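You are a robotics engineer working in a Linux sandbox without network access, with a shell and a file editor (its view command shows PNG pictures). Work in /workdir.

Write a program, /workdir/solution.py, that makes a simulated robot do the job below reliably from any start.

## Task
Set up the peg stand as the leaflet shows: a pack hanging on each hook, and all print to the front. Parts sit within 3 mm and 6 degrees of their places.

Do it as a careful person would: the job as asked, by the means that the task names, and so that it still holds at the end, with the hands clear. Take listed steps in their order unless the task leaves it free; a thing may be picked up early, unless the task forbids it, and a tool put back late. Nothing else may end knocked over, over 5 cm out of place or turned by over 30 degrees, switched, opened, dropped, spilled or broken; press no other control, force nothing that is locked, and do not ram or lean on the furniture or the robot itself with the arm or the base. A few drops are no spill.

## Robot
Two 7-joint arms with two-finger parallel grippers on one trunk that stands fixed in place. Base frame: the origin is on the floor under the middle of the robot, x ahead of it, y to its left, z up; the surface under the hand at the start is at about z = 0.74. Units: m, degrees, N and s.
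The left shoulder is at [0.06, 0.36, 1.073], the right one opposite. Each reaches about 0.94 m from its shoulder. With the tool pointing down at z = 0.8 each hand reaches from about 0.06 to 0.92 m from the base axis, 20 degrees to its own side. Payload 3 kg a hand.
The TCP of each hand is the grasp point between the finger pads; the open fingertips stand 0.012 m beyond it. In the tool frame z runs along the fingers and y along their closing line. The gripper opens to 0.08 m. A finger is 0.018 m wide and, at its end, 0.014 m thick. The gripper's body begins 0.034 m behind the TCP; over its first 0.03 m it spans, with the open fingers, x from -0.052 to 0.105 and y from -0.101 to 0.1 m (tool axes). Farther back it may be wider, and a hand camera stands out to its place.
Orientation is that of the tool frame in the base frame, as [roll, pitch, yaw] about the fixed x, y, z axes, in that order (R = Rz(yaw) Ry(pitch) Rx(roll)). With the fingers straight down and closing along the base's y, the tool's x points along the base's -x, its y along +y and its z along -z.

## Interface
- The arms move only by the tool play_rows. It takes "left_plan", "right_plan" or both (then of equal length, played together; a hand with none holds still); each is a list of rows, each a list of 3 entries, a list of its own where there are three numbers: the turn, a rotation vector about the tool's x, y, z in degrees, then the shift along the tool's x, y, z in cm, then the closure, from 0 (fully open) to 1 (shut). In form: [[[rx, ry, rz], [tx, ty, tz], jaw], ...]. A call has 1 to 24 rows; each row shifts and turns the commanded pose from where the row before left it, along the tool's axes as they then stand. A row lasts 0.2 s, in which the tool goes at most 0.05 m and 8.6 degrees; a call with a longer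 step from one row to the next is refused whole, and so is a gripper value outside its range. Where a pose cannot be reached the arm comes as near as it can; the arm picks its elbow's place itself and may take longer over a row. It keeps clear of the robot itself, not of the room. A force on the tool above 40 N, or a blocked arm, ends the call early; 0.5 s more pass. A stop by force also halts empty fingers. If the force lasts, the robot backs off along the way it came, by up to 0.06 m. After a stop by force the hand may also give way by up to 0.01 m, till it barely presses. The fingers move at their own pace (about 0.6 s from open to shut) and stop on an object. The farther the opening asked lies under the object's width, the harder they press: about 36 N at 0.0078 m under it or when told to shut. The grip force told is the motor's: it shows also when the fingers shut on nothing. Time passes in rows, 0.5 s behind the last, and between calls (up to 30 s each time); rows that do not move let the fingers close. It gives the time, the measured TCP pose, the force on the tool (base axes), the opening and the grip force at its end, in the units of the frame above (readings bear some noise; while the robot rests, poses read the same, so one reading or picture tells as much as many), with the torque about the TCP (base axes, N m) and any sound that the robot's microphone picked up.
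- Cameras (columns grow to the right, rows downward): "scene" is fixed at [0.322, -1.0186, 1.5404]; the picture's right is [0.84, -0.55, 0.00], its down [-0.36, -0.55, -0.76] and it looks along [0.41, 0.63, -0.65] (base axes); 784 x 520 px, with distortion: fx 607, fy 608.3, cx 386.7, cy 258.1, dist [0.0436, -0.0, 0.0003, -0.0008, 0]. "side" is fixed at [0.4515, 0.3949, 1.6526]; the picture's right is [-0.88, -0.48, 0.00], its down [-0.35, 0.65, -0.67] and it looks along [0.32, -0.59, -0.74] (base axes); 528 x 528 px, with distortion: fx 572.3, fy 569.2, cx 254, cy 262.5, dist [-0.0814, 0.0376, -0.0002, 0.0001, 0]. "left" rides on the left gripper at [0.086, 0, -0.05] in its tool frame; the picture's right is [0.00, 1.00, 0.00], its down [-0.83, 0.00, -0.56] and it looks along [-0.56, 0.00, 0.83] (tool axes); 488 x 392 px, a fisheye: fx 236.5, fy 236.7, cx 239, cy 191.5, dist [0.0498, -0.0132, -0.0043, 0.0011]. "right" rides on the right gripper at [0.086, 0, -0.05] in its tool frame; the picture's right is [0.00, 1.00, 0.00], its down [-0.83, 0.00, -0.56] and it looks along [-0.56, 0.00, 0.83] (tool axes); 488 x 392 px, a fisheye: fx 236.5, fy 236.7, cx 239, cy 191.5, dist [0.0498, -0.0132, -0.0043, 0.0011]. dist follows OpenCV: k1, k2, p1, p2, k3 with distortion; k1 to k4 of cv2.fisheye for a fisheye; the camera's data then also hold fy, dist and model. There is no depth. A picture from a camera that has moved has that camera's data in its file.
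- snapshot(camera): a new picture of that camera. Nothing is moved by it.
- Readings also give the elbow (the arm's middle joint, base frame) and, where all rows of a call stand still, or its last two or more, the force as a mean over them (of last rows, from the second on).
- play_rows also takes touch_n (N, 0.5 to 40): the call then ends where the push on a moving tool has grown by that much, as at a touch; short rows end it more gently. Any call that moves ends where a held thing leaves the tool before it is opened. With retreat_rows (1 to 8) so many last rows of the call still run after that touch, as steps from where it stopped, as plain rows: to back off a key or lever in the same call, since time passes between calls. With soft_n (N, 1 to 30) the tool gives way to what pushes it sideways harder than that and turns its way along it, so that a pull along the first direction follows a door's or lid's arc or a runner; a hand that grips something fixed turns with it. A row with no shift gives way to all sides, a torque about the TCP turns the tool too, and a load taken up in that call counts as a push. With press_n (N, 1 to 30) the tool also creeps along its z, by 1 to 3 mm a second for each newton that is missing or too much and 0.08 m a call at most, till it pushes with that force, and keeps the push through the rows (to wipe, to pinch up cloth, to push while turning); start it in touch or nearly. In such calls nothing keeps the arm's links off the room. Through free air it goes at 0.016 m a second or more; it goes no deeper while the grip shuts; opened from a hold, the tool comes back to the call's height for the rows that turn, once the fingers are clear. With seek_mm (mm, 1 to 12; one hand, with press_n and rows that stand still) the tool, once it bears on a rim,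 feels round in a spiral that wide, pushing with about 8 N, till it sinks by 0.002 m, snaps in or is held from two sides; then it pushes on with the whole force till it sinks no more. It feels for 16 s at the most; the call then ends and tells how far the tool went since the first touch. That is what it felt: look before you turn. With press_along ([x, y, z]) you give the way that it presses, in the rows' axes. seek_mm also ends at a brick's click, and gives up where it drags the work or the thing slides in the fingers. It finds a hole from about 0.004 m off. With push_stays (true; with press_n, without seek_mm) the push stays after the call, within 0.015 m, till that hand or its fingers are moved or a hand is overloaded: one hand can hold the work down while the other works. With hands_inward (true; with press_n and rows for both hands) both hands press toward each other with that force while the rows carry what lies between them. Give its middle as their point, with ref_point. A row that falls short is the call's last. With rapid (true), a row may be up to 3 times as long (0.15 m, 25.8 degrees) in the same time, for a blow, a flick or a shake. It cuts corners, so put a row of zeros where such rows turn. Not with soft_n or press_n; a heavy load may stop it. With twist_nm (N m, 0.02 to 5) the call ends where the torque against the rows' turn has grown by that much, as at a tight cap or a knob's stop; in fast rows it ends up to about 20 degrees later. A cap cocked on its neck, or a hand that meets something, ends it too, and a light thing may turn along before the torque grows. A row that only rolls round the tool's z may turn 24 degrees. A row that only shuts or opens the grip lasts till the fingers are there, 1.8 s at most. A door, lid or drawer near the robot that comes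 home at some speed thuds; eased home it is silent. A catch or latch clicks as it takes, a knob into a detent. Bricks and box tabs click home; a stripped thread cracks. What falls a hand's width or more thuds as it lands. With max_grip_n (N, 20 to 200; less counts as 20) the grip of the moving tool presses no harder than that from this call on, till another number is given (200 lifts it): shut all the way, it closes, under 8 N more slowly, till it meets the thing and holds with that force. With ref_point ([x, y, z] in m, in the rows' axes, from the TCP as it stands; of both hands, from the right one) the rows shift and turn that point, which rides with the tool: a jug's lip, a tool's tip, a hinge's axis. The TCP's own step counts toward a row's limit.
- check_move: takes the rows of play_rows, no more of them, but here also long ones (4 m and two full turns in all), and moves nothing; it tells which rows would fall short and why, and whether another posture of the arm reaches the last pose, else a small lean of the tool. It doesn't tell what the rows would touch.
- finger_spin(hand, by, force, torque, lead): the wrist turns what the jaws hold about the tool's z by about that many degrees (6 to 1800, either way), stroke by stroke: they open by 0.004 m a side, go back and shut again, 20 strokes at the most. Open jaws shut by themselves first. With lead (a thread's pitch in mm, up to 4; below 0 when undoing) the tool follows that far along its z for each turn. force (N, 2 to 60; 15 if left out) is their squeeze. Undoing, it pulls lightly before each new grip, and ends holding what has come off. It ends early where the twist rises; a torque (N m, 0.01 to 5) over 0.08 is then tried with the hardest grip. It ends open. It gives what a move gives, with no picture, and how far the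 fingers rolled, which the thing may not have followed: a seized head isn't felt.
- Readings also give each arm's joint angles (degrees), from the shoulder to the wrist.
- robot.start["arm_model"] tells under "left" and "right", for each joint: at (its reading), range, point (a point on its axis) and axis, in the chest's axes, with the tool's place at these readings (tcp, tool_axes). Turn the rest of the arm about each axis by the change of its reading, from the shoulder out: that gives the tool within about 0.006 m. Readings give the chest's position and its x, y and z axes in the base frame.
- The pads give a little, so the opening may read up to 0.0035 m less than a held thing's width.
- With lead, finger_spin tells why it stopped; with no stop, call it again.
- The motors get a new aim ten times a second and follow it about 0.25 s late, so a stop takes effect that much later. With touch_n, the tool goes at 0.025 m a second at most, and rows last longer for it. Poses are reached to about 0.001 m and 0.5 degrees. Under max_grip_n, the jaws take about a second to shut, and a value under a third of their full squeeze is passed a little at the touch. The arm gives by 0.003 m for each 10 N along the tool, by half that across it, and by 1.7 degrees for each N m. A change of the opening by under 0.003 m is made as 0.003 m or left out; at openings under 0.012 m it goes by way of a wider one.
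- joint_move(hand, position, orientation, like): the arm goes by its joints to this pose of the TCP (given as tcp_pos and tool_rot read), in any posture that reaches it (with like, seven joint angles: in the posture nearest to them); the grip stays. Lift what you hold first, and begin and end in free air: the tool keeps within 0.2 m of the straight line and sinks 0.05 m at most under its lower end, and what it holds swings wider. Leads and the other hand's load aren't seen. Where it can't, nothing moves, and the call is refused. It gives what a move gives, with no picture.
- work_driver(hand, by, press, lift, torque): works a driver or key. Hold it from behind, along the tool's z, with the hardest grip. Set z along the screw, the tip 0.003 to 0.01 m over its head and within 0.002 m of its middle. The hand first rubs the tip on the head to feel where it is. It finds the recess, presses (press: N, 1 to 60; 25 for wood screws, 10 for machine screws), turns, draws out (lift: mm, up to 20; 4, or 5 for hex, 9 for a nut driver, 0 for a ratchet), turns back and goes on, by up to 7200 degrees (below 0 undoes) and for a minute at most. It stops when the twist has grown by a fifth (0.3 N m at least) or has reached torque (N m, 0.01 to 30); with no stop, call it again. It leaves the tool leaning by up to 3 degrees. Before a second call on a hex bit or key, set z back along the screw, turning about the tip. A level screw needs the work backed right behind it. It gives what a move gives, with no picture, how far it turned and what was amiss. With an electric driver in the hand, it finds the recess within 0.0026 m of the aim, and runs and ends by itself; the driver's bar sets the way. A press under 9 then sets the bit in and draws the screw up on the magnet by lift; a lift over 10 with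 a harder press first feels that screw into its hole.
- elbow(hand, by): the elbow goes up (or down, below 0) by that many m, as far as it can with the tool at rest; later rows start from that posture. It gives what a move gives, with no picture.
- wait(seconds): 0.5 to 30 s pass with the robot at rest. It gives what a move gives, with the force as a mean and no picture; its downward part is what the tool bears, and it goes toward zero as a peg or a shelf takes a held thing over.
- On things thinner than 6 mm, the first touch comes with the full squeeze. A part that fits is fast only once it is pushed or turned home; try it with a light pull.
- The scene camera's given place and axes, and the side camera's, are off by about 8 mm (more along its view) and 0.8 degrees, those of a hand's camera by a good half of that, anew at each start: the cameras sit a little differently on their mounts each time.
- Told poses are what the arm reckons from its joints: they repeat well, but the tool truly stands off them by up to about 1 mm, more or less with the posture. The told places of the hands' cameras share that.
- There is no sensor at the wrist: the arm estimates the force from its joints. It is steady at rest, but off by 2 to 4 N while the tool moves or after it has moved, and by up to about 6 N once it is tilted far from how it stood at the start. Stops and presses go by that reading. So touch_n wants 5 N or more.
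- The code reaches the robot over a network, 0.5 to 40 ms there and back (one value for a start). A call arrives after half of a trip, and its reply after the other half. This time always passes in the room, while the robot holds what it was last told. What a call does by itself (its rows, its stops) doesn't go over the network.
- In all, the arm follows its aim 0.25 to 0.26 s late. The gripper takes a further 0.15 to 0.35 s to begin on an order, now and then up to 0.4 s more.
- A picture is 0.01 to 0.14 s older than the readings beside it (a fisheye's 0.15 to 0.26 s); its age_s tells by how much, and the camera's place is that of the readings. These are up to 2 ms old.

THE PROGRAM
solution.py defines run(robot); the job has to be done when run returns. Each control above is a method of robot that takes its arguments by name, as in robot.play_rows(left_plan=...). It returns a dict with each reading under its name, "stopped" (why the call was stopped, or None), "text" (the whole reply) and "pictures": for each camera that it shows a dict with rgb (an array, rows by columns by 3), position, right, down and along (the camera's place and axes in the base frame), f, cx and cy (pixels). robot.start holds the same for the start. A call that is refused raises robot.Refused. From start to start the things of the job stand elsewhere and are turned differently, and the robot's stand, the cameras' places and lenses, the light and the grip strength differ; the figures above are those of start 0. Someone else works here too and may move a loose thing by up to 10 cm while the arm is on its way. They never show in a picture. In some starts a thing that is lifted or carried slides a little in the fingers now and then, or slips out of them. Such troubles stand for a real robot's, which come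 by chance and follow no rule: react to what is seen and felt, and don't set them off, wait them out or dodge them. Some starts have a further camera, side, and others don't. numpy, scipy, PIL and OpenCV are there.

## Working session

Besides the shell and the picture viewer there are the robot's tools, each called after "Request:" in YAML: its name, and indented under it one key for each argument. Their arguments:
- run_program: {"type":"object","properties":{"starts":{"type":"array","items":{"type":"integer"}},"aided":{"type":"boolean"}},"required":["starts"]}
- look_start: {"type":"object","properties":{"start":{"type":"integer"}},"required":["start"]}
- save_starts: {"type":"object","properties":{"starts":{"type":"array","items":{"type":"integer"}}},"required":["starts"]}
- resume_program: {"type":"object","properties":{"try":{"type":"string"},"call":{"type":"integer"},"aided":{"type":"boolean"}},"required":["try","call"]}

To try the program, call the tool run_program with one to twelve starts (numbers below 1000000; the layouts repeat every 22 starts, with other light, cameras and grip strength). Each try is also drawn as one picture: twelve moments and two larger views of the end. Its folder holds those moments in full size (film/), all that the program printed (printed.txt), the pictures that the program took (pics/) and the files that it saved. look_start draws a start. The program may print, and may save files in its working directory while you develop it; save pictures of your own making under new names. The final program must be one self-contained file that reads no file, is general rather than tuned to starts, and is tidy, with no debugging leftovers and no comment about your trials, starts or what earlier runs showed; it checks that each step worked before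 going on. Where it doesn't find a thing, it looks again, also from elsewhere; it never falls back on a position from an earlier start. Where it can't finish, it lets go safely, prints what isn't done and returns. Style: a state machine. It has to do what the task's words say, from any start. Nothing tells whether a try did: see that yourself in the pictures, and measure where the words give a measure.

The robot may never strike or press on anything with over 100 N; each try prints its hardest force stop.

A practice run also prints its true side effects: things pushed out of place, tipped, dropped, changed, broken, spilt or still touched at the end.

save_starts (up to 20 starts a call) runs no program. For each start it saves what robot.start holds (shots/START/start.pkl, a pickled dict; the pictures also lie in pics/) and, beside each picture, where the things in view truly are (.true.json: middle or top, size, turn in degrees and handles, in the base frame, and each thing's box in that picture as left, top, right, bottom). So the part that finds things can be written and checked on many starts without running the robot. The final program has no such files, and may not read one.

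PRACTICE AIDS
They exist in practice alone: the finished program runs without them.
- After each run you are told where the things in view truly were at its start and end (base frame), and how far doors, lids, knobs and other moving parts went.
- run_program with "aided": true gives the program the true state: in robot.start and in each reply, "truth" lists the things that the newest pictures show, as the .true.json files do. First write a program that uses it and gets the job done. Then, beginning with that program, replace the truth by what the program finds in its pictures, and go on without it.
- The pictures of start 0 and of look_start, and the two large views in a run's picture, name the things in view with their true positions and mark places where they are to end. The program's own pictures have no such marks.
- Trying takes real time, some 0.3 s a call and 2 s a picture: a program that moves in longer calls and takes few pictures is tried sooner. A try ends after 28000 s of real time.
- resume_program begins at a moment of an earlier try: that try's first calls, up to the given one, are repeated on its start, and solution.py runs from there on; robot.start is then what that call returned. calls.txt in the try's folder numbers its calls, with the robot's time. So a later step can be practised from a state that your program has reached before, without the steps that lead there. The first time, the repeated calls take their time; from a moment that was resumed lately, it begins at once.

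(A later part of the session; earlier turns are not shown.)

```bash
cd /workdir && cat src/f_planner.py
```

```text
# ---------------------------------------------------------------- grasps

class Grasp(namedtuple("Grasp", "pose width opening cost rough", defaults=[False])):
    """The hand in the thing's axes, the thing's width there, and the jaws' opening before and after."""

    @property
    def least_width(self):
        """Jaws that shut further than this have lost the thing."""
        return 0.5 * MM if self.rough else max(0.3 * self.width, self.width - 12 * MM)


def grasps_of(shape, closing, width, opening, spots, cost=0.0):
    """Grasps that close along an axis, from (TCP in mm, turn of the hand from above about that axis)."""
    first = Z if closing is not Z else -X
    pad = np.array(list(itertools.product(np.linspace(-8, 8, 9), (-1, 1), np.linspace(-9, 11.5, 11))))
    found = []
    for (place, angle), roll in itertools.product(spots, (1, -1)):
        way = -turn(closing * angle * DEG) @ first
        hand = pose(np.column_stack([np.cross(roll * closing, way), roll * closing, way]), np.array(place) * MM)
        touching = shape.blocks.contain(transform(hand, pad * [1, width / 2 - 0.3, 1] * MM)).mean()
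        if touching > 0.04 and hand_boxes((width + 3) * MM).at(hand).clearance(shape.solid)[0] > 0.3 * MM:
            found.append(Grasp(hand, width * MM, opening * MM, cost + 1.2 * ramp(touching, 0.35, 0.04)))
    return found


def leaning(x, y, z, degrees, back, axis):
    """A spot for grasps_of whose TCP lies so many mm short of the point x, y, z."""
    return np.array([x, y, z]) + back * turn(axis * degrees * DEG) @ Z, degrees


def cornered(height, degrees, axis):
    """A spot for grasps_of that puts the fingers' lowest corner at this height on the z axis."""
    corner = turn(axis * degrees * DEG) @ (FINGERTIP * Z - FINGER_HALF * np.sign(degrees) * np.cross(axis, Z))
    return height * Z + corner, degrees


def hook_grasps():
    tilts = (0, 10, -10, 20, -20, 30, -30, 40, -40, 50, -50, 60, -60)
    all_round = np.arange(-180, 180, 22.5)
    by_tab = [cornered(6.5, tilt, X) for tilt in tilts]
    by_half_tab = [(place + np.sign(tilt) * aside * -Y, tilt) for place, tilt in by_tab if abs(tilt) > 25 for aside in (4, 8)]
    return (grasps_of(HOOK, Y, 20, 34, [cornered(8.8, tilt, Y) for tilt in tilts])
            + grasps_of(HOOK, X, 6.6, 22, by_tab + by_half_tab)
            + grasps_of(HOOK, Y, 20, 32, [leaning(0, 0, z, tilt, back, Y) for z, back in ((-10, 7), (-10, 12), (10, 9))
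                                          for tilt in all_round if abs(tilt) > 30], 0.3)
            + grasps_of(HOOK, X, 14.6, 26, [leaning(0, 0, -6, tilt, back, X) for back in (7, 14)
                                            for tilt in all_round if 30 < abs(tilt) < 160], 0.3)
            + grasps_of(HOOK, Z, 49.5, 61, [leaning(-2.5, 0, -5, tilt, back, Z) for back in (7, 13)
                                            for tilt in all_round if abs(tilt) < 140], 0.8))


def pack_grasps(shape):
    broad = [leaning(x * np.sign(tilt), 0, z, tilt, 7, Y) for tilt in (0, 7, -7, 15, -15, -22, 30, -30, -38, 45, -45, 60, -60, 75, -75)
             for x, z in ((3, 75), (0, 73), (3, 60), (3, 42))]
    broad += [leaning(x * np.sign(tilt), 0, z, tilt, 7, Y) for tilt in (90, -90, 112, -112, 135, -135, 155, -155)
              for x, z in ((3, 65), (3, 42), (8, 42), (3, 16))]
    narrow = [leaning(0, -y * np.sign(tilt), z, tilt, 7, X) for tilt in (0, 22, -22, 45, -45, 65, -65, 90, -90, 115, -115, 140, -140)
              for y, z in ((0, 70), (10, 62), (10, 42), (10, 18)) if z > 20 or abs(tilt) > 80]
    return grasps_of(shape, Y, 45.2, 61, broad) + grasps_of(shape, X, 19.4, 36, narrow, 0.1)


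def header_grasps():
    top = [((0, y, HEADER_HEIGHT - 6 + max(abs(tilt) - 22, 0) / 5), tilt)
           for y in (0, 25, -25, 50, -50, -70, 126, -126) for tilt in (0, 12, -12, 22, -22, 32, -32, 42, -42, 50)]
    ends = [((0, side * 130, 35), -side * tilt) for side in (1, -1) for tilt in (60, 90, 120)]
    bottom = [((0, y, 6), 180 + tilt) for y in (100, -100) for tilt in (0, 30, -30)]
    flat = [((side * 10.6, y, 35), 90 + 90 * side) for side in (1, -1) for y in (75, -75, 105, -105)]
    pinches = grasps_of(HEADER, X, 4, 30, top) + grasps_of(HEADER, X, 4, 30, ends + bottom, 0.5)
    faces_middle = [grasp.pose[1, 0] * grasp.pose[1, 3] > -0.05 for grasp in pinches]
    return ([grasp._replace(cost=grasp.cost + 8 * abs(grasp.pose[1, 3]) + (not seen)) for grasp, seen in zip(pinches, faces_middle)]
            + grasps_of(HEADER, Z, HEADER_HEIGHT, 80, flat))


def rough_grasps(thing):
    """Pinches of whatever part is in reach. They fix nothing of the thing's pose, and only serve to shift it."""
    points = transform(thing.pose, np.concatenate([thing.shape.points[::3], thing.shape.edge_points[::3]]))
    spots = [points[0]]
    for _ in range(24):
        spots.append(points[length(points[:, None] - spots).min(1).argmax()])
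    turns = np.array([tool((0, 0, 0), yaw, tilt) for yaw in range(0, 360, 15) for tilt in (-55, -45, -30, -15, 0, 15, 26, 34, 44, 55)])
    hands = np.concatenate([moved(turns, spot - 4 * MM * turns[:, :3, 2]) for spot in spots])
    tips = hands[:, 2, 3] + (FINGERTIP * hands[:, 2, 2] - FINGER_HALF * abs(hands[:, 2, 0])) * MM
    hands[:, 2, 3] += np.maximum(max(thing.solid.lowest(), TABLE_Z) + 2 * MM - tips, 0)
    found = []
    for hand in hands:
        x, y, z = transform(inverse(hand), points).T / MM
        pinched = (abs(x) < FINGER_HALF) & (abs(z - 1) < FINGERTIP - 1)
        if pinched.any():
            low, high = y[pinched].min(), y[pinched].max()
            margin = np.minimum(FINGER_HALF - abs(x), FINGERTIP - z)
            hold = min(margin[pinched & (y < low + 1.5)].max(), margin[pinched & (y > high - 1.5)].max())
            hand = hand @ shift(0, (low + high) / 2, 0)
            opening = min(15 * math.ceil((high - low + 16) / 15), 80)
            cost = 3 * ramp(hold, 7, 2) + 20 * length(hand[:3, 3] - thing.middle)
            if hold > 2 and high - low < 72:
                found.append(Grasp(inverse(thing.pose) @ hand, (high - low) * MM, opening * MM, cost, rough=True))
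    return found


def leant(hands, lean):
    """Hand poses turned about their own TCP."""
    return pose(lean @ hands[..., :3, :3], hands[..., :3, 3])


# ---------------------------------------------------------------- planning

# way: the thing's poses from where it rests to where it is free; lean: how far the hand is askew to it
Site = namedtuple("Site", "kind way cost lean", defaults=[np.eye(3)])
Step = namedtuple("Step", "site arm grasp")

STAND_OFF = 0.06
LIFT = 42
SAFE_HEIGHT = TABLE_Z + 0.14
REGRASP_COST = 3.0
STEEPEST = 77


def crowding(gap, wanted, least):
    return np.where(gap > least, ramp(gap, wanted, 0) ** 2 + 5 * ramp(gap, least + 4 * MM, least) ** 2, np.inf)


def lifted(frame, *heights):
    return [frame] + [moved(frame, Z * height * MM) for height in heights]


def threading(hanging, depth=PACK_AHEAD):
    """A pack's poses from hanging that far in front of the bar, along the prong and over its tip."""
    rise = HANG_HEIGHT - HOLE_MIDDLE
    return [hanging] + [hanging @ shift(depth - ahead, 0, rise + up)
                        for ahead, up in ((depth, 0), (max(depth, 54), 0), (PRONG_REACH, 2.9), (PRONG_REACH + 14, 2.9))]


class Planner:
    """Chooses grasps, places to change them, paths and places to look from."""

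    def __init__(self, scene, arms):
        self.scene, self.arms = scene, arms
        self.grasps = {HOOK: hook_grasps(), HEADER: header_grasps()}
        self.grasps.update(dict.fromkeys(PACKS.values(), pack_grasps(PACKS["red"])))
        self.shunned = []
        self.random = np.random.default_rng(0)

    # ---- sites

    def way_out(self, thing):
        """The thing's poses till it is free: off its prong, out from under the bar, or just up."""
        frame, slot = self.scene.frame.pose, self.scene.hanging_slot(thing)
        if slot is not None:
            depth = -(inverse(frame) @ thing.pose)[0, 3] / MM
            return [thing.pose] + threading(self.scene.pack_place(slot) @ shift(PACK_AHEAD - depth, 0, 0), depth)[1:]
        if not UNDER_BAR.at(frame).contain(thing.middle[None])[0]:
            return lifted(thing.pose, LIFT)
        ahead = transform(inverse(frame) @ thing.pose, thing.shape.corners)[:, 0].max() + (PRONG_REACH + 15) * MM
        way = lifted(thing.pose, 5)
        return way + lifted(moved(way[1], -ahead * frame[:3, 0]), LIFT / 2)

    def goals(self, thing, slot):
        scene = self.scene
        if thing in scene.hooks:
            return [Site("bar", lifted(scene.hook_place(slot), LIFT + 6), 0.0)]
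        if thing in scene.packs and not scene.hook_in(slot):
            return self.set_downs(thing, thing.shape.rests[:1])
        if thing in scene.packs:
            return [Site("prong", threading(scene.pack_place(slot)), 0.0)]
        return [Site("posts", lifted(scene.header_place() @ about(Y, -pitch), 22, 38), 0.4 * pitch) for pitch in (0, 1, 2)]

    def origins(self, thing):
        """Where the thing is now. A hand that is short of reach or room may take it a little askew."""
        way = self.way_out(thing)
        if thing is self.scene.header:
            leans = [(thing.pose[:3, 1], angle) for angle in (3, 6, 9, 11, 13, 15) if thing.pose[2, 2] > 0.9]
        else:
            leans = [(axis, 9) for axis in (X, Y) if thing.middle[2] < TABLE_Z + 0.06 and thing in self.scene.packs]
        return [Site("origin", way, 0.0)] + [Site("origin", way, 0.25 * angle, turn(side * axis * angle * DEG))
                                             for axis, angle in leans for side in (1, -1)]

    def free_spots(self, thing, count):
        """Roomy spots on the table, near the thing and the robot, and not near each other."""
        spots = self.scene.table.layers(np.zeros(1))[0, ::5, ::5].reshape(-1, 3)
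        spots = spots[self.scene.table.margin(spots) > 0.085]
        solids = Boxes.join(other.solid for other in self.scene.known(thing))
        room = length(np.maximum(abs(solids.local(spots + 0.04 * Z)) - solids.halves[:, None], 0)).min(0)
        stretch = np.min([length(spots - arm.kinematics.shoulder) for arm in self.arms], axis=0)
        cost = (3 * ramp(room, 0.13, 0.03) + 2 * ramp(stretch, 0.66, 0.85) + 1.5 * length(spots - thing.middle)
                + ramp(self.scene.table.margin(spots), 0.14, 0.085) / 2)
        chosen = []
        for k in np.argsort(cost):
            if len(chosen) < count and all(length(spots[k] - spot) > 0.1 for spot, _ in chosen):
                chosen.append((spots[k], cost[k]))
        return chosen

    def set_downs(self, thing, rests, count=3):
        scene, sites = self.scene, []
        for spot, cost in self.free_spots(thing, count):
            sites += [Site("table", lifted(place, LIFT), cost / 2)
                      for place in resting_poses(thing.shape, [spot], rests=rests, step=30)]
        if thing in scene.hooks and scene.rack.pose is not None:
            sites += [Site("rack", lifted(place, LIFT), 0.5) for place in scene.rack_places((-1, 0, 1))]
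        solids = Boxes.join(other.solid for other in scene.known(thing) if other is not scene.rack)
        return [site for site in sites if thing.shape.solid.at(site.way[0]).clearance(solids)[0] > 0.015]

    def lay_downs(self, arm):
        """Free places on the table for the held thing, tilted as it is now, where it can well be taken again."""
        thing = arm.held
        height = thing.middle[2] - self.moving_parts(arm).at(arm.pose).lowest() + 2 * MM
        turns = about(Z, np.arange(0, 360, 45)) @ moved(thing.pose, -thing.middle)
        sites = [Site("table", lifted(place, LIFT), cost) for spot, cost in self.free_spots(thing, 5)
                 for place in moved(turns, spot + height * Z)]
        costs, grasps = self.costs_as_held(arm, sites), self.grasps[thing.shape]
        retaking = np.hstack([self.costs(taker, sites, grasps, self.scene.obstacles(thing)) for taker in self.arms])
        costs += np.minimum(np.sort(retaking)[:, :3], 10).mean(1) + self.random.random(len(sites))
        costs += [2 * (angle_between(site.way[0], thing.pose) < 30) for site in sites]
        return [sites[k] for k in np.argsort(costs)[:5] if np.isfinite(costs[k])]

    def hand_overs(self, thing, upright):
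        """Poses in the air over the table's near edge, between the arms."""
        near = self.scene.table.layers(np.zeros(1))[0, 0, 0, 0]
        turns = about(Z, [0]) if upright else np.array([
            about(Z, yaw) @ about(Y, pitch) @ about(X, roll)
            for yaw in (0, 90, 180, 270) for pitch, roll in [(p, 0) for p in range(0, 360, 45)] + [(0, r) for r in (45, 90, -45, -90)]])
        places = [(near + x, y, TABLE_Z + z) for x, y, z in ((0.12, 0.03, 0.12), (0.12, 0.1, 0.2), (0.1, 0.0, 0.3))]
        poses = np.concatenate([moved(turns, place - transform(turns, thing.shape.middle[None])[:, 0]) for place in places])
        roomy = thing.shape.solid.at(poses).clearance(self.scene.obstacles(thing)) > 0.025
        return [Site("hand-over", [frame], 3 * (frame[2, 3] - TABLE_Z) + 0.5 * (1 - frame[2, 2])) for frame in poses[roomy]]

    # ---- costs

    def costs(self, arm, sites, grasps, obstacles):
        """For each site and grasp what speaks against it; infinite where it can't be done."""
        grips = np.array([grasp.pose for grasp in grasps])
        ways = np.array([[site.way[0], site.way[len(site.way) // 2], site.way[-1]] for site in sites])
        leans = np.array([site.lean for site in sites])
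        hands = leant(ways[:, None] @ grips[None, :, None], leans[:, None, None]).reshape(-1, 3, 4, 4)
        hands = np.concatenate([hands, backed(hands[:, :1], STAND_OFF / 2), backed(hands[:, :1], STAND_OFF)], 1)
        which = np.tile(np.arange(len(grasps)), len(sites))
        tilt = np.arccos(np.clip(-hands[:, 0, 2, 2], -1, 1)) / DEG
        sight = unit(-np.array([0.086, 0, -0.05])) @ hands[:, 0, 2, :3].T
        cost = np.where(arm.kinematics.may_reach(hands).all(1) & (tilt < STEEPEST), 0.3 * (tilt / 45) ** 2 + ramp(tilt, 60, STEEPEST)
                        + 0.6 * (1 + sight), np.inf)
        for opening in {grasp.opening for grasp in grasps}:
            for part, wanted, least, weight in ((finger_boxes(opening), 0.006, 0.5 * MM, 0.4), (HAND_BODY, 0.02, -2 * MM, 1.2)):
                live = np.nonzero(np.isfinite(cost) & (np.array([grasp.opening for grasp in grasps])[which] == opening))[0]
                gap = part.at(hands[live].reshape(-1, 4, 4)).clearance(obstacles, wanted)
                cost[live] += weight * crowding(gap.reshape(-1, 5).min(1), wanted, least)
        for k in (0, 2, 4):
            live = np.nonzero(np.isfinite(cost))[0]
            if len(live):
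                joints, strain = arm.kinematics.solve(hands[live, k])
                gap = arm.kinematics.limbs(joints).clearance(obstacles)
                cost[live] += (strain + crowding(gap, 0.015, -4 * MM)) * (1 if k == 0 else 0.25)
        for shy_arm, hand in self.shunned:
            if shy_arm is arm:
                cost += 2 * ((length(hands[:, 0, :3, 3] - hand[:3, 3]) < 0.02) & (angle_between(hands[:, 0], hand) < 18))
        return cost.reshape(len(sites), -1) + np.array([site.cost for site in sites])[:, None]

    def costs_as_held(self, arm, sites):
        """What speaks against putting the held thing at each site, as it now sits in the hand."""
        grasp = arm.grasp._replace(pose=inverse(arm.grip))
        return self.costs(arm, sites, [grasp], self.scene.obstacles(arm.held))[:, 0]

    def shun(self, thing, step):
        """Make the hand poses of a failed step dearer, so that another way is tried."""
        if step.site.kind in ("origin", "hand-over"):
            self.shunned.append((step.arm, leant(step.site.way[0] @ step.grasp.pose, step.site.lean)))
        if step.site.kind != "origin" and thing.carrier:
            self.shunned.append((thing.carrier, thing.carrier.carrying(step.site.way[0])))

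    @staticmethod
    def hands_clash(grasp, grasps):
        """Which grasps of the second hand would come too near a first hand with this grasp."""
        first = Boxes.join(hand_boxes(grasp.opening).at(backed(grasp.pose, back)) for back in (0, 0.03))
        poses = np.array([hand_boxes(other.opening).at(backed(other.pose, back)).poses for other in grasps for back in (0, 0.03)])
        gap = Boxes(poses, hand_boxes(0).halves).clearance(first).reshape(-1, 2).min(1)
        return np.where(gap > 0.005, ramp(gap, 0.03, 0), np.inf)

    # ---- the order of grasps

    def route(self, thing, goals):
        """The cheapest steps that bring a thing to one of the goals; each names the grasp taken there."""
        carrier = thing.carrier
        grasps = list(self.grasps[thing.shape])
        obstacles = self.scene.obstacles(thing)
        if carrier:
            grasps.append(carrier.grasp._replace(pose=inverse(carrier.grip)))
        own = np.array([grasp.cost for grasp in grasps])
        fit = np.array([0.0 if self.suits_goal(thing, grasp) else np.inf for grasp in grasps])
        finish = {arm: self.costs(arm, goals, grasps, obstacles) + fit for arm in self.arms}
        if carrier:
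            own[-1] = np.inf
            reached = {(carrier, len(grasps) - 1): (0.0, [])}
        else:
            origins = self.origins(thing)
            reached = {(arm, g): (costs.min() + own[g], [Step(origins[costs.argmin()], arm, grasps[g])])
                       for arm in self.arms for g, costs in enumerate(self.costs(arm, origins, grasps, obstacles).T)
                       if np.isfinite(costs.min())}
        stops, best, fresh = [], (np.inf, None), reached
        for depth in range(5):
            for (arm, g), (cost, steps) in fresh.items():
                goal = finish[arm][:, g].argmin()
                if cost + finish[arm][goal, g] < best[0]:
                    best = cost + finish[arm][goal, g], steps + [Step(goals[goal], arm, None)]
            least = min((cost for cost, _ in (reached if depth < 2 else fresh).values()), default=np.inf)
            if best[0] <= least + (1 + (depth == 1)) * REGRASP_COST + 2:
                break
            if depth < 2:
                sites = self.stops(thing, plain=depth == 0)
                if sites:
                    costs = {arm: self.costs(arm, sites, grasps, obstacles) for arm in self.arms}
                    stops += [(site, {arm: costs[arm][s] for arm in self.arms}) for s, site in enumerate(sites)]
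            fresh = {state: way for state, way in self.extend(reached, stops, grasps, own).items()
                     if way[0] < reached.get(state, (np.inf,))[0]}
            reached = reached | fresh
        return best[1]

    def shifting(self, thing):
        """The step, as a route, that takes a thing which no planned grasp suits, to lay it down in the open."""
        site, grasps, options = self.origins(thing)[0], rough_grasps(thing), []
        for arm in self.arms if grasps else ():
            costs = self.costs(arm, [site], grasps, self.scene.obstacles(thing))[0]
            options += [(cost + grasp.cost, Step(site, arm, grasp)) for cost, grasp in zip(costs, grasps) if np.isfinite(cost)]
        for _, step in sorted(options, key=lambda option: option[0]):
            hands = np.array([backed(step.grasp.pose, back) for back in (0, 0.01, 0.025)])
            if hand_boxes(step.grasp.opening).at(hands).clearance(thing.shape.solid).min() > 2.5 * MM:
                return [step]
        return None

    def suits_goal(self, thing, grasp):
        """The header is only put in from a grip at its middle, which keeps it level."""
        return thing is not self.scene.header or abs(grasp.pose[1, 3]) < 0.08 and abs(grasp.pose[0, 1]) > 0.99

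    def stops(self, thing, plain):
        """Where the grasp can be changed: the plain ways, or the further ones."""
        if thing in self.scene.packs:
            return self.set_downs(thing, thing.shape.rests[:1]) if plain else self.set_downs(thing, thing.shape.rests[1:], 1)
        if thing is self.scene.header:
            upright = abs(thing.pose[2, 2]) > 0.9
            return self.hand_overs(thing, upright) if plain or upright else []
        return self.set_downs(thing, thing.shape.rests[2:], 1) if plain else self.hand_overs(thing, False)

    def extend(self, reached, stops, grasps, own):
        """All grasps that can be had by one more change, each with its cheapest steps."""
        further, clashes = {}, {}
        for site, costs in stops:
            arrivals = sorted(((cost + costs[arm][g], arm.side, g, arm, steps) for (arm, g), (cost, steps) in reached.items()
                               if np.isfinite(costs[arm][g])), key=lambda arrival: arrival[:3])
            for cost, _, g, arm, steps in arrivals[:12 if site.kind == "hand-over" else 1]:
                options = {taker: costs[taker] + own + cost + REGRASP_COST for taker in self.arms}
                if site.kind == "hand-over":
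                    if g not in clashes:
                        clashes[g] = self.hands_clash(grasps[g], grasps)
                    options = {arm.other: options[arm.other] + clashes[g]}
                for taker, totals in options.items():
                    for h in np.nonzero(np.isfinite(totals))[0]:
                        if totals[h] < further.get((taker, h), (np.inf,))[0]:
                            further[taker, h] = totals[h], steps + [Step(site, taker, grasps[h])]
        return further

    # ---- paths

    def moving_parts(self, arm):
        parts = [hand_boxes(arm.width)]
        return Boxes.join(parts + ([arm.held.shape.solid.at(arm.grip)] if arm.held else []))

    def surroundings(self, arm):
        return Boxes.join([self.scene.obstacles(arm.held), arm.other.solid])

    @staticmethod
    def corner_sets(start, goal, shoulder):
        """Lists of corners between two places: short and low ones first, then random ones."""
        sets = [[]]
        for rise, style in itertools.product((0, 0.03, 0.07, 0.12, 0.18, 0.25), range(5)):
            a, b = (np.r_[end[:2], max(start[2], goal[2]) + rise] for end in (start, goal))
            inward = [end + unit((shoulder - end) * [1, 1, 0]) * 0.06 * (style - 2) for end in (a, b)]
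            sets.append([[a, b], [a, np.r_[a[0], b[1:]], b], [a, np.r_[b[0], a[1:]], b], inward, inward][style])
        sets.sort(key=lambda corners: length(np.diff([start] + corners + [goal], axis=0)).sum())
        random = np.random.default_rng(0)
        return sets + [[end + random.normal(size=3) * [0.07, 0.1, 0.07] + [-0.05, 0, 0.1] for end in (start, goal)]
                       for _ in range(120)]

    def path(self, arm, goal):
        """Hand poses, close together, that lead to the goal clear of everything; None if there are none."""
        kinematics, start = arm.kinematics, arm.pose
        (end_joints,), _ = kinematics.solve(goal[None])
        parts, obstacles = self.moving_parts(arm), self.surroundings(arm)
        ends_turn = turn_vector(np.array([start, goal]) @ inverse(kinematics.forward(np.array([arm.joints, end_joints]))[0]))
        turning = max(angle_between(start, goal) * DEG, abs(end_joints - arm.joints)[6]) * 0.12
        for corners in self.corner_sets(start[:3, 3], goal[:3, 3], kinematics.shoulder):
            places = np.array([start[:3, 3]] + corners + [goal[:3, 3]])
            legs = length(np.diff(places, axis=0)) + 1e-6
            shares = legs * ([0] + [1] * (len(legs) - 2) + [0] if corners else [1])
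            shares /= shares.sum()
            counts = np.ceil(np.maximum(legs, shares * turning) / 0.015).astype(int) * ((legs > MM) | (shares > 0))
            along = np.concatenate([[0]] + [k + np.arange(1, n + 1) / n for k, n in enumerate(counts) if n])
            points = np.column_stack([np.interp(along, range(len(places)), column) for column in places.T])
            share = np.interp(along, range(len(places)), np.r_[0, np.cumsum(shares)])[:, None]
            seeds = arm.joints + share * (end_joints - arm.joints)
            hands = pose(turn(ends_turn[0] + share * (ends_turn[1] - ends_turn[0]))
                         @ kinematics.forward(seeds)[0][:, :3, :3], points)
            gone = np.interp(along, range(len(places)), np.r_[0, np.cumsum(np.maximum(legs, shares * turning))])
            from_ends = np.array([gone, gone[-1] - gone])
            if self.keeps_gap(parts.at(hands).clearance(obstacles), 0.018, from_ends) and self.stays_over_table(arm, hands):
                joints, strain = kinematics.solve(hands, seeds)
                if ((np.isfinite(strain) | (from_ends.min(0) < 0.03)).all()
                        and self.keeps_gap(kinematics.limbs(joints).clearance(self.scene.obstacles(arm.held)), 0, from_ends)):
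                    stops = (along % 1 == 0) | (np.arange(len(along)) % 2 == 0)
                    return list(hands[stops][1:])
        return None

    @staticmethod
    def keeps_gap(gaps, wanted, from_ends):
        """Whether the gaps along a path are as wanted; near an end, the gap that it has there will do."""
        at_ends = gaps[[0, -1], None] - 2 * MM + 0.18 * np.maximum(from_ends - 0.02, 0)
        return (gaps >= np.minimum(wanted, at_ends.min(0))).all()

    def stays_over_table(self, arm, hands):
        if not arm.held:
            return True
        margins = self.scene.table.margin(transform(hands @ arm.grip, arm.held.shape.middle[None])[:, 0])
        return margins.min() >= min(0.08, margins[0] - 0.01, margins[-1] - 0.01)

    # ---- places to look from

    def viewpoints(self, arm, points, distance, preference):
        """Hand poses that see these points, best first; preference costs the directions towards the camera."""
        middle, camera = points.mean(0), arm.camera
        turns = np.array([tool((0, 0, 0), yaw, tilt) for yaw in range(0, 360, 20) for tilt in (-30, -10, 10, 28)])
        cameras = [turns @ camera.mount @ about(X, -down) for down in (0, 14)]
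        hands = np.concatenate([moved(turns, middle - aimed[:, :3, 2] * distance * scale - aimed[:, :3, 3])
                                for aimed in cameras for scale in (1, 1.35, 1.8)])
        eyes = (hands @ camera.mount)[:, :3, 3]
        obstacles = self.surroundings(arm)
        joints, cost = arm.kinematics.solve(hands)
        cost += preference(unit(eyes - middle)) + length(eyes - middle) / distance
        cost += 2 * ramp(arm.kinematics.limbs(joints).clearance(arm.other.solid), 0.03, -0.01)
        cost += 0.8 * length(hands[:, :3, 3] - arm.pose[:3, 3]) + angle_between(hands, arm.pose) / 400
        cost += 3 * (1 - camera.shows(transform(inverse(hands), points), arm.width).mean(1))
        cost[(self.moving_parts(arm).at(hands).clearance(obstacles) < 0.035) | (hands[:, 2, 3] < SAFE_HEIGHT)] = np.inf
        for k in np.nonzero(np.isfinite(cost))[0]:
            cost[k] += 3 * (obstacles.entry(eyes[k], points - eyes[k]) < 0.85).mean()
        return [hands[k] for k in np.argsort(cost)[:6] if np.isfinite(cost[k])]
```

```bash
cd /workdir && cat src/d_arm.py; cat t_hold.py; cat lg.sh ev.sh sm.sh
```

```text
# ---------------------------------------------------------------- arms

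class Trouble(Exception):
    """A step didn't go as planned."""


class FellShort(Trouble):
    """The arm didn't get to a pose."""


DOWN = pose(np.diag([-1.0, 1.0, -1.0]))
FULL_OPENING = 0.08


def tool(place, yaw=0, tilt=0):
    """The hand pointing down, its fingers swung by tilt towards the direction yaw."""
    return moved(about(Z, yaw) @ about(Y, -tilt) @ DOWN, np.array(place, float))


def backed(hand, distance):
    return hand @ pose(place=[0, 0, -distance])


class Kinematics:
    """The arm's joints, for telling beforehand which poses it reaches with ease."""

    def __init__(self, model, chest):
        self.zero, self.limits = np.array(model["at"]) * DEG, np.array(model["range"]) * DEG
        self.points = transform(chest, np.array(model["point"]))
        self.axes = unit(np.array(model["axis"]) @ chest[:3, :3].T)
        self.hand = chest @ pose(turn(turn_vector(np.array(model["tool_axes"]).T)), model["tcp"])
        self.shoulder = self.points[0]
        self.span = length(self.points[3] - self.shoulder) + length(self.points[5] - self.points[3])
        self.cross = np.cross(np.eye(3), self.axes[:, None])

    def forward(self, joints):
        """The hand's poses, and a point on and the direction of each joint's axis."""
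        rotation, place = np.tile(np.eye(3), (len(joints), 1, 1)), np.zeros((len(joints), 3))
        points, axes = [], []
        for angle, point, axis, cross in zip((joints - self.zero).T[..., None, None], self.points, self.axes, self.cross):
            points.append(rotation @ point + place)
            axes.append(rotation @ axis)
            rotation = rotation @ (np.eye(3) + np.sin(angle) * cross + (1 - np.cos(angle)) * cross @ cross)
            place = points[-1] - rotation @ point
        return pose(rotation, place) @ self.hand, np.stack(points, 1), np.stack(axes, 1)

    def may_reach(self, hands):
        return length(hands[..., :3, 3] - 0.207 * hands[..., :3, 2] - self.shoulder) < self.span + 0.09

    def _first_guess(self, hands):
        wrist = hands[:, :3, 3] - 0.207 * hands[:, :3, 2] - self.shoulder
        joints = np.tile(np.array([0, 15, 0, 100, 0, 65, 0]) * DEG, (len(hands), 1))
        joints[:, 0] = np.arctan2(wrist[:, 1], wrist[:, 0])
        guess, _, axes = self.forward(joints)
        upright = turn(swing(hands[:, :3, 2], guess[:, :3, 2])) @ hands[:, :3, :3]
        joints[:, 6] = (turn_vector(upright @ np.swapaxes(guess[:, :3, :3], 1, 2)) * axes[:, 6]).sum(1)
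        return joints

    def solve(self, hands, seeds=None):
        """Joint angles with the elbow up, and how awkward each pose is (infinite: out of reach)."""
        joints = self._first_guess(hands) if seeds is None else seeds.copy()
        freedom = np.array([1, 1, 0.3, 1, 1, 1, 1])
        for _ in range(26):
            now, points, axes = self.forward(joints)
            error = np.hstack([hands[:, :3, 3] - now[:, :3, 3], 0.3 * turn_vector(hands @ inverse(now))])
            columns = np.concatenate([np.cross(axes, now[:, None, :3, 3] - points), 0.3 * axes], -1) * freedom[:, None]
            damping = 0.2 * np.minimum(length(error), 0.08) + 1e-5
            normal = np.swapaxes(columns, 1, 2) @ columns + np.eye(6) * damping[:, None, None]
            step = (columns @ np.linalg.solve(normal, error[..., None]))[..., 0] * freedom
            joints += step / np.maximum(abs(step).max(1, keepdims=True) / 0.4, 1)
            joints[:, :6] = np.clip(joints[:, :6], self.limits[:6, 0], self.limits[:6, 1])
            joints[:, 3] = np.maximum(joints[:, 3], 24 * DEG)
        if seeds is None:
            joints[:, 6] = (joints[:, 6] - self.limits[6].mean() + math.pi) % (2 * math.pi) + self.limits[6].mean() - math.pi
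        spare_reach = self.span - length(points[:, 5] - self.shoulder)
        spare_turn = np.minimum(joints - self.limits[:, 0], self.limits[:, 1] - joints).min(1) / DEG
        strain = (ramp(spare_reach, 0.03, 0) + ramp(spare_reach, 0.008, 0) + ramp(spare_turn, 25, 5) + 0.7 * ramp(joints[:, 5] / DEG, 20, 0)
                  + 0.7 * ramp(abs(joints[:, 4]) / DEG, 60, 120))
        return joints, np.where((length(error) < 0.5 * MM) & (spare_reach > 1.5 * MM) & (spare_turn > 5), strain, np.inf)

    def limbs(self, joints):
        """Boxes round the forearm and the wrist."""
        _, points, axes = self.forward(joints)
        wrist, across = points[:, 5], axes[:, 5]
        offset = points[:, 6] - wrist
        offset = unit(offset - (offset * axes[:, 6]).sum(1, keepdims=True) * axes[:, 6])
        frames = [pose(np.stack([way, across, np.cross(way, across)], -1), wrist + way * ahead)
                  for way, ahead in ((axes[:, 4], -0.16), (offset, 0.044))]
        return Boxes(np.stack(frames, 1), np.array([[0.21, 0.1, 0.055], [0.09, 0.06, 0.06]]))


class Arm:
    """One arm: its readings, its moves, its camera and what it holds."""

    def __init__(self, robot, side):
        start = robot.start
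        self.robot, self.side = robot, side
        self.kinematics = Kinematics(start["arm_model"][side], pose(np.array(start["chest axes"]).T, start["chest position"]))
        self.held = self.grasp = self.grip = None
        self.camera = self.other = None
        self.read(start)
        self.aim, self.closure = self.pose, 0.0

    def read(self, reply):
        rotation = Rotation.from_euler("xyz", reply[self.side + "_tool_rot"], degrees=True).as_matrix()
        self.pose = pose(rotation, reply[self.side + "_tcp_pos"])
        self.joints = np.array(reply[self.side + "_joint angles"]) * DEG
        self.width = reply[self.side + "_gripper_width"]
        self.force = np.array(reply[self.side + "_contact_force"])
        if self.held:
            self.held.pose = self.pose @ self.grip

    @property
    def solid(self):
        limbs = self.kinematics.limbs(self.joints[None])
        return Boxes.join([hand_boxes(self.width).at(self.pose), Boxes(limbs.poses[0], limbs.halves)])

    def hold(self, thing):
        """Note that the thing, where it is now, rides with this hand."""
        self.held, self.grip, thing.carrier = thing, inverse(self.pose) @ thing.pose, self

    def clamped(self, frame):
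        """The nearest pose of the held thing that lies flat between the pads."""
        meant, closing, tcp = frame @ self.grasp.pose, self.pose[:3, 1], self.pose[:3, 3]
        flat = nudged(frame, np.r_[0, 0, 0, swing(meant[:3, 1], closing)], tcp)
        return moved(flat, closing * (closing @ (tcp - (flat @ self.grasp.pose)[:3, 3])))

    def may_hold(self, frame):
        """Whether the held thing can have slid to this pose."""
        return length((frame @ inverse(self.grip))[:3, 3] - self.pose[:3, 3]) < 12 * MM

    @property
    def slack(self):
        """How far the held thing may have moved: it slides down between the pads and turns there."""
        closing, lever = self.pose[:3, 1], self.held.middle - self.pose[:3, 3]
        slides = [np.r_[(Z - closing * closing[2]) * 4 * MM, 0, 0, 0], np.r_[np.cross(closing, lever), closing] * 3 * DEG]
        return np.linalg.cholesky(sum(np.outer(slide, slide) for slide in slides) + spread_of(0.4, 0.4, 0.3, 0.3) ** 2)

    def carrying(self, thing_poses):
        """The hand's poses that put the held thing at those poses."""
        return thing_poses @ inverse(self.grip)

    def _play(self, rows, **options):
        reply = self.robot.play_rows(**{self.side + "_plan": rows}, **options)
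        self.read(reply)
        if reply["stopped"]:
            self.aim = self.pose
        if self.held and ("left the tool" in (reply["stopped"] or "") or self.width < self.grasp.least_width):
            thing = self.held
            self.let_go()
            if not thing.carrier:
                thing.lose()
            raise Trouble(f"the {thing.name} slipped out of the fingers")
        return reply["stopped"]

    def _still_row(self):
        return [[0, 0, 0], [0, 0, 0], self.closure]

    def _rows(self, hands, step, corners):
        rows, last = [], self.aim
        for hand in hands:
            rotation, offset = turn_vector(inverse(last) @ hand), hand[:3, 3] - last[:3, 3]
            count = math.ceil(max(length(offset) / step, length(rotation) / min(8 * DEG, 5 * step), 1e-6))
            for k in range(count):
                axes = last[:3, :3] @ turn(rotation * k / count)
                rows.append([(rotation / count / DEG).tolist(), (offset @ axes / count * 100).tolist(), self.closure])
            if corners:
                rows.append(self._still_row())
            last = hand
        return rows

    def feel(self, hands, step=0.004, touch=8):
        """Go slowly through these poses till a touch; tell whether there was one."""
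        rows = self._rows(hands, step, corners=False)
        for first in range(0, len(rows), 24):
            if self._play(rows[first:first + 24], touch_n=touch):
                return True
        self.aim = hands[-1]
        return False

    def push(self, hands, step=0.01, corners=True):
        """Go through these poses, also against a light contact."""
        rows = self._rows(hands, step, corners)
        for first in range(0, len(rows), 24):
            stopped = self._play(rows[first:first + 24])
            if stopped:
                raise Trouble(f"the {self.side} arm was stopped: {stopped}")
        self.aim = hands[-1]

    def move(self, hands, step=0.01, corners=True):
        """Go through these poses in free air, and see that the last one is reached."""
        goal = hands[-1]
        for _ in range(3):
            self.push(hands, step, corners)
            error = self.pose[:3, 3] - goal[:3, 3]
            if length(error) < 2 * MM and angle_between(self.pose, goal) < 0.8:
                self.aim = nudged(goal, 0.35 * np.r_[error, turn_vector(self.pose @ inverse(goal))], goal[:3, 3])
                return
            self.aim, hands = self.pose, [goal]
            if length(error) > 0.03 or angle_between(self.pose, goal) > 10:
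                break
        if length(error) > 4 * MM or angle_between(self.pose, goal) > 2:
            raise FellShort(f"the {self.side} arm fell short of a pose")

    def jaws(self, width, **options):
        self.closure = float(np.clip(1 - width / FULL_OPENING, 0, 1))
        self._play([self._still_row()] * 3, **options)

    def let_go(self):
        thing, self.held = self.held, None
        thing.carrier = self.other if self.other.held is thing else None
        self.jaws(self.grasp.opening)

    def straighten(self):
        """Bring the elbow back over the arm where it has swung far round. The hand must be in free air."""
        if abs(self.joints[2]) > 40 * DEG:
            (joints,), _ = self.kinematics.solve(self.pose[None])
            angles = Rotation.from_matrix(self.pose[:3, :3]).as_euler("xyz", degrees=True)
            self.read(self.robot.joint_move(hand=self.side, position=self.pose[:3, 3].tolist(), orientation=angles.tolist(),
                                            like=(joints / DEG).tolist()))
            self.aim = self.pose

    def look(self):
        """A picture from the hand's camera, once the hand has come to rest."""
        self._play([self._still_row()])
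        picture = self.robot.snapshot(camera=self.side)["pictures"][self.side]
        self.camera = self.camera or Camera(picture, self.pose)
        return View(self.camera, picture["rgb"], self.pose, Boxes.join([finger_boxes(self.width).at(self.pose), self.other.solid]))
"""replay in-hand measurements: t_hold.py MODE[,MODE] RUN:ST ... (MODE old | margin/firm-mm); env V=1, KIND"""
import sys,re; sys.path.insert(0,'/workdir')
from tools import *
import sol as S
CEN={'hook':('display hook',(-30,0,-5)),'header':('header board',(0,0,35))}; CEN.update({c+' pack':(n,(0,0,53)) for n,c in PACKCOL.items()})
KIND=os.environ.get('KIND',''); V=os.environ.get('V')
def episodes(run,st):
    L=open(rundir(run,st)+'log.txt').readlines(); ep=[]; state=''
    for i,l in enumerate(L):
        w=l.split()
        if len(w)>2 and w[2].isupper() and w[2] not in('TROUBLE','LOST','STOP','INJECT','SHORT'): state=w[2]
        if 'max_grip_n' in l or 'LOST' in l or state=='CHECK':
            if ep: yield ep
            ep=[]
        m=re.search(r'follow (\w+(?: pack)?) (\[[^]]*\])',l)
        if m and state in('PUT','RECOVER') and KIND in m.group(1):
            ns=eval(m.group(2))
            if len(ns)<3 and (not ep or ep[-1][1]!=ns): ep.append((m.group(1),ns,i+1<len(L) and 'measure '+m.group(1) in L[i+1]))
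    if ep: yield ep
def replay(run,st,ep,modes):
    grips={}; out={m:[] for m in modes}
    for name,ns,base in ep:
        vs=[lv(run,n,st) for n in ns]; views=[v[0] for v in vs]; sc,d=vs[0][1:]
        held=[t for t,h in zip(sc.things,d['held']) if h and t.name==name]
        if not held or not d['grasp']: continue
        th=held[0]; poses=[t.pose for t in sc.things]; tn,c=CEN[name]
        tr=[np.array(t['centre']) for v in vs for t in v[2]['truth'] if t['name']==tn]
        for mode in modes:
            for t,p in zip(sc.things,poses): t.pose=p
            a=S.Arm.__new__(S.Arm); a.pose=d['hand']; a.grasp=S.Grasp(*d['grasp']); a.held=th; th.carrier=a
            a.grip=grips.setdefault(mode,S.inverse(a.pose)@th.pose); th.pose=a.pose@a.grip
            b=sc.frame if base and sc.is_over_frame(th) else None
            if b: sc.measure({b:S.SURE},views)
            if mode=='old':
                if (sc.follow(th,views,a.slack) or sc.follow(th,views,4*a.slack)) and b: sc.measure({th:a.slack,b:S.SURE},views,2)
            elif mode!='none':
                mg,fm=map(float,mode.split('/')); S.MARGIN=mg; S.FIRM=S.spread_of(fm,fm,.8*fm,.8*fm); sc.track(th,views,b)
            a.hold(th); grips[mode]=a.grip; mine=(th.pose@S.shift(*c))[:3,3]
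            e=min([(mine-t)*1e3 for t in tr] or [np.full(3,99.)],key=np.linalg.norm)
            if np.linalg.norm(e)<40: out[mode].append(e)
    return out
modes=sys.argv[1].split(','); tot={}
for a in sys.argv[2:]:
    run,st=a.split(':'); run=int(run)
    for ep in episodes(run,st):
        o=replay(run,st,ep,modes)
        if not all(len(v) for v in o.values()): continue
        mx={m:np.linalg.norm(v,axis=1).max() for m,v in o.items()}
        if V or max(v for m,v in mx.items())>3.5: print(a,ep[0][0],ep[0][1],len(ep),' | '.join('%s %s'%(m,np.linalg.norm(v,axis=1).round(0).astype(int)) for m,v in o.items()),flush=True)
        for m,v in o.items(): tot.setdefault((ep[0][0].split()[-1],m),[]).extend(v)
for k,v in sorted(tot.items()): v=np.array(v); n=np.linalg.norm(v,axis=1); print(k,len(v),'rms',np.sqrt((v**2).mean(0)).round(2),'p90 %.1f max %.1f'%(np.percentile(n,90),n.max()))
#!/bin/sh
# lg.sh RUN START [from-call [to-call]] : log lines, shortened
f=$(ls -d /workdir/runs/$(printf %03d $(expr $1 + 0))_start$2)/log.txt
awk -v a=${3:-0} -v b=${4:-99999} '{n=substr($2,2)+0; if ($2 !~ /^#/ || (n>=a && n<=b)) print}' $f | sed -E 's/^ *[0-9.]+ //; s/ +/ /g; s/\[ /[/g; s/ \]/]/g; s/-0\. /0 /g; s/\. / /g; s/\.\]/]/g; s/ cpu [0-9]+//' | cut -c1-${W:-170}
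#!/bin/sh
# ev.sh RUN START a b : the main events only
W=${W:-190} /workdir/lg.sh "$@" | grep -E 'INJECT|TROUBLE|SHORT|find |route|shifting|LAY_|GIVE|joint_move|LOST|STOP |Error' | grep -v 'route [a-z-]* lean0 [a-z]* *$' | sed -E 's/ (from|cam)\[[^]]*\]//g; s/ lean0//g; s/origin/o/g; s/hand-over/HO/g; s/ right/ R/g; s/ left / L /g; s/\(([-0-9]+\.[0-9]{3})[0-9] ([-0-9]+\.[0-9]{3})[0-9] ([-0-9]+\.[0-9]{3})[0-9]\)/(\1 \2 \3)/g; s/; the commanded.*one//; s/stopped in row//'
#!/bin/sh
# sm.sh RUN : one summary per start
for d in /workdir/runs/$(printf %03d $(expr $1 + 0))_start*; do s=${d##*start}; echo "== $s: $(tail -1 $d/log.txt | awk '{print $1,$2}') PUT $(grep -c ' PUT' $d/log.txt) pecks $(grep -c 'peck' $d/log.txt)"
W=${W:-150} /workdir/lg.sh $1 $s | grep -E 'TROUBLE|SHORT|INJECT|LOST|GIVE|Error|line [0-9]|thud|40 N|NONE' | head -${N:-8}; done
```

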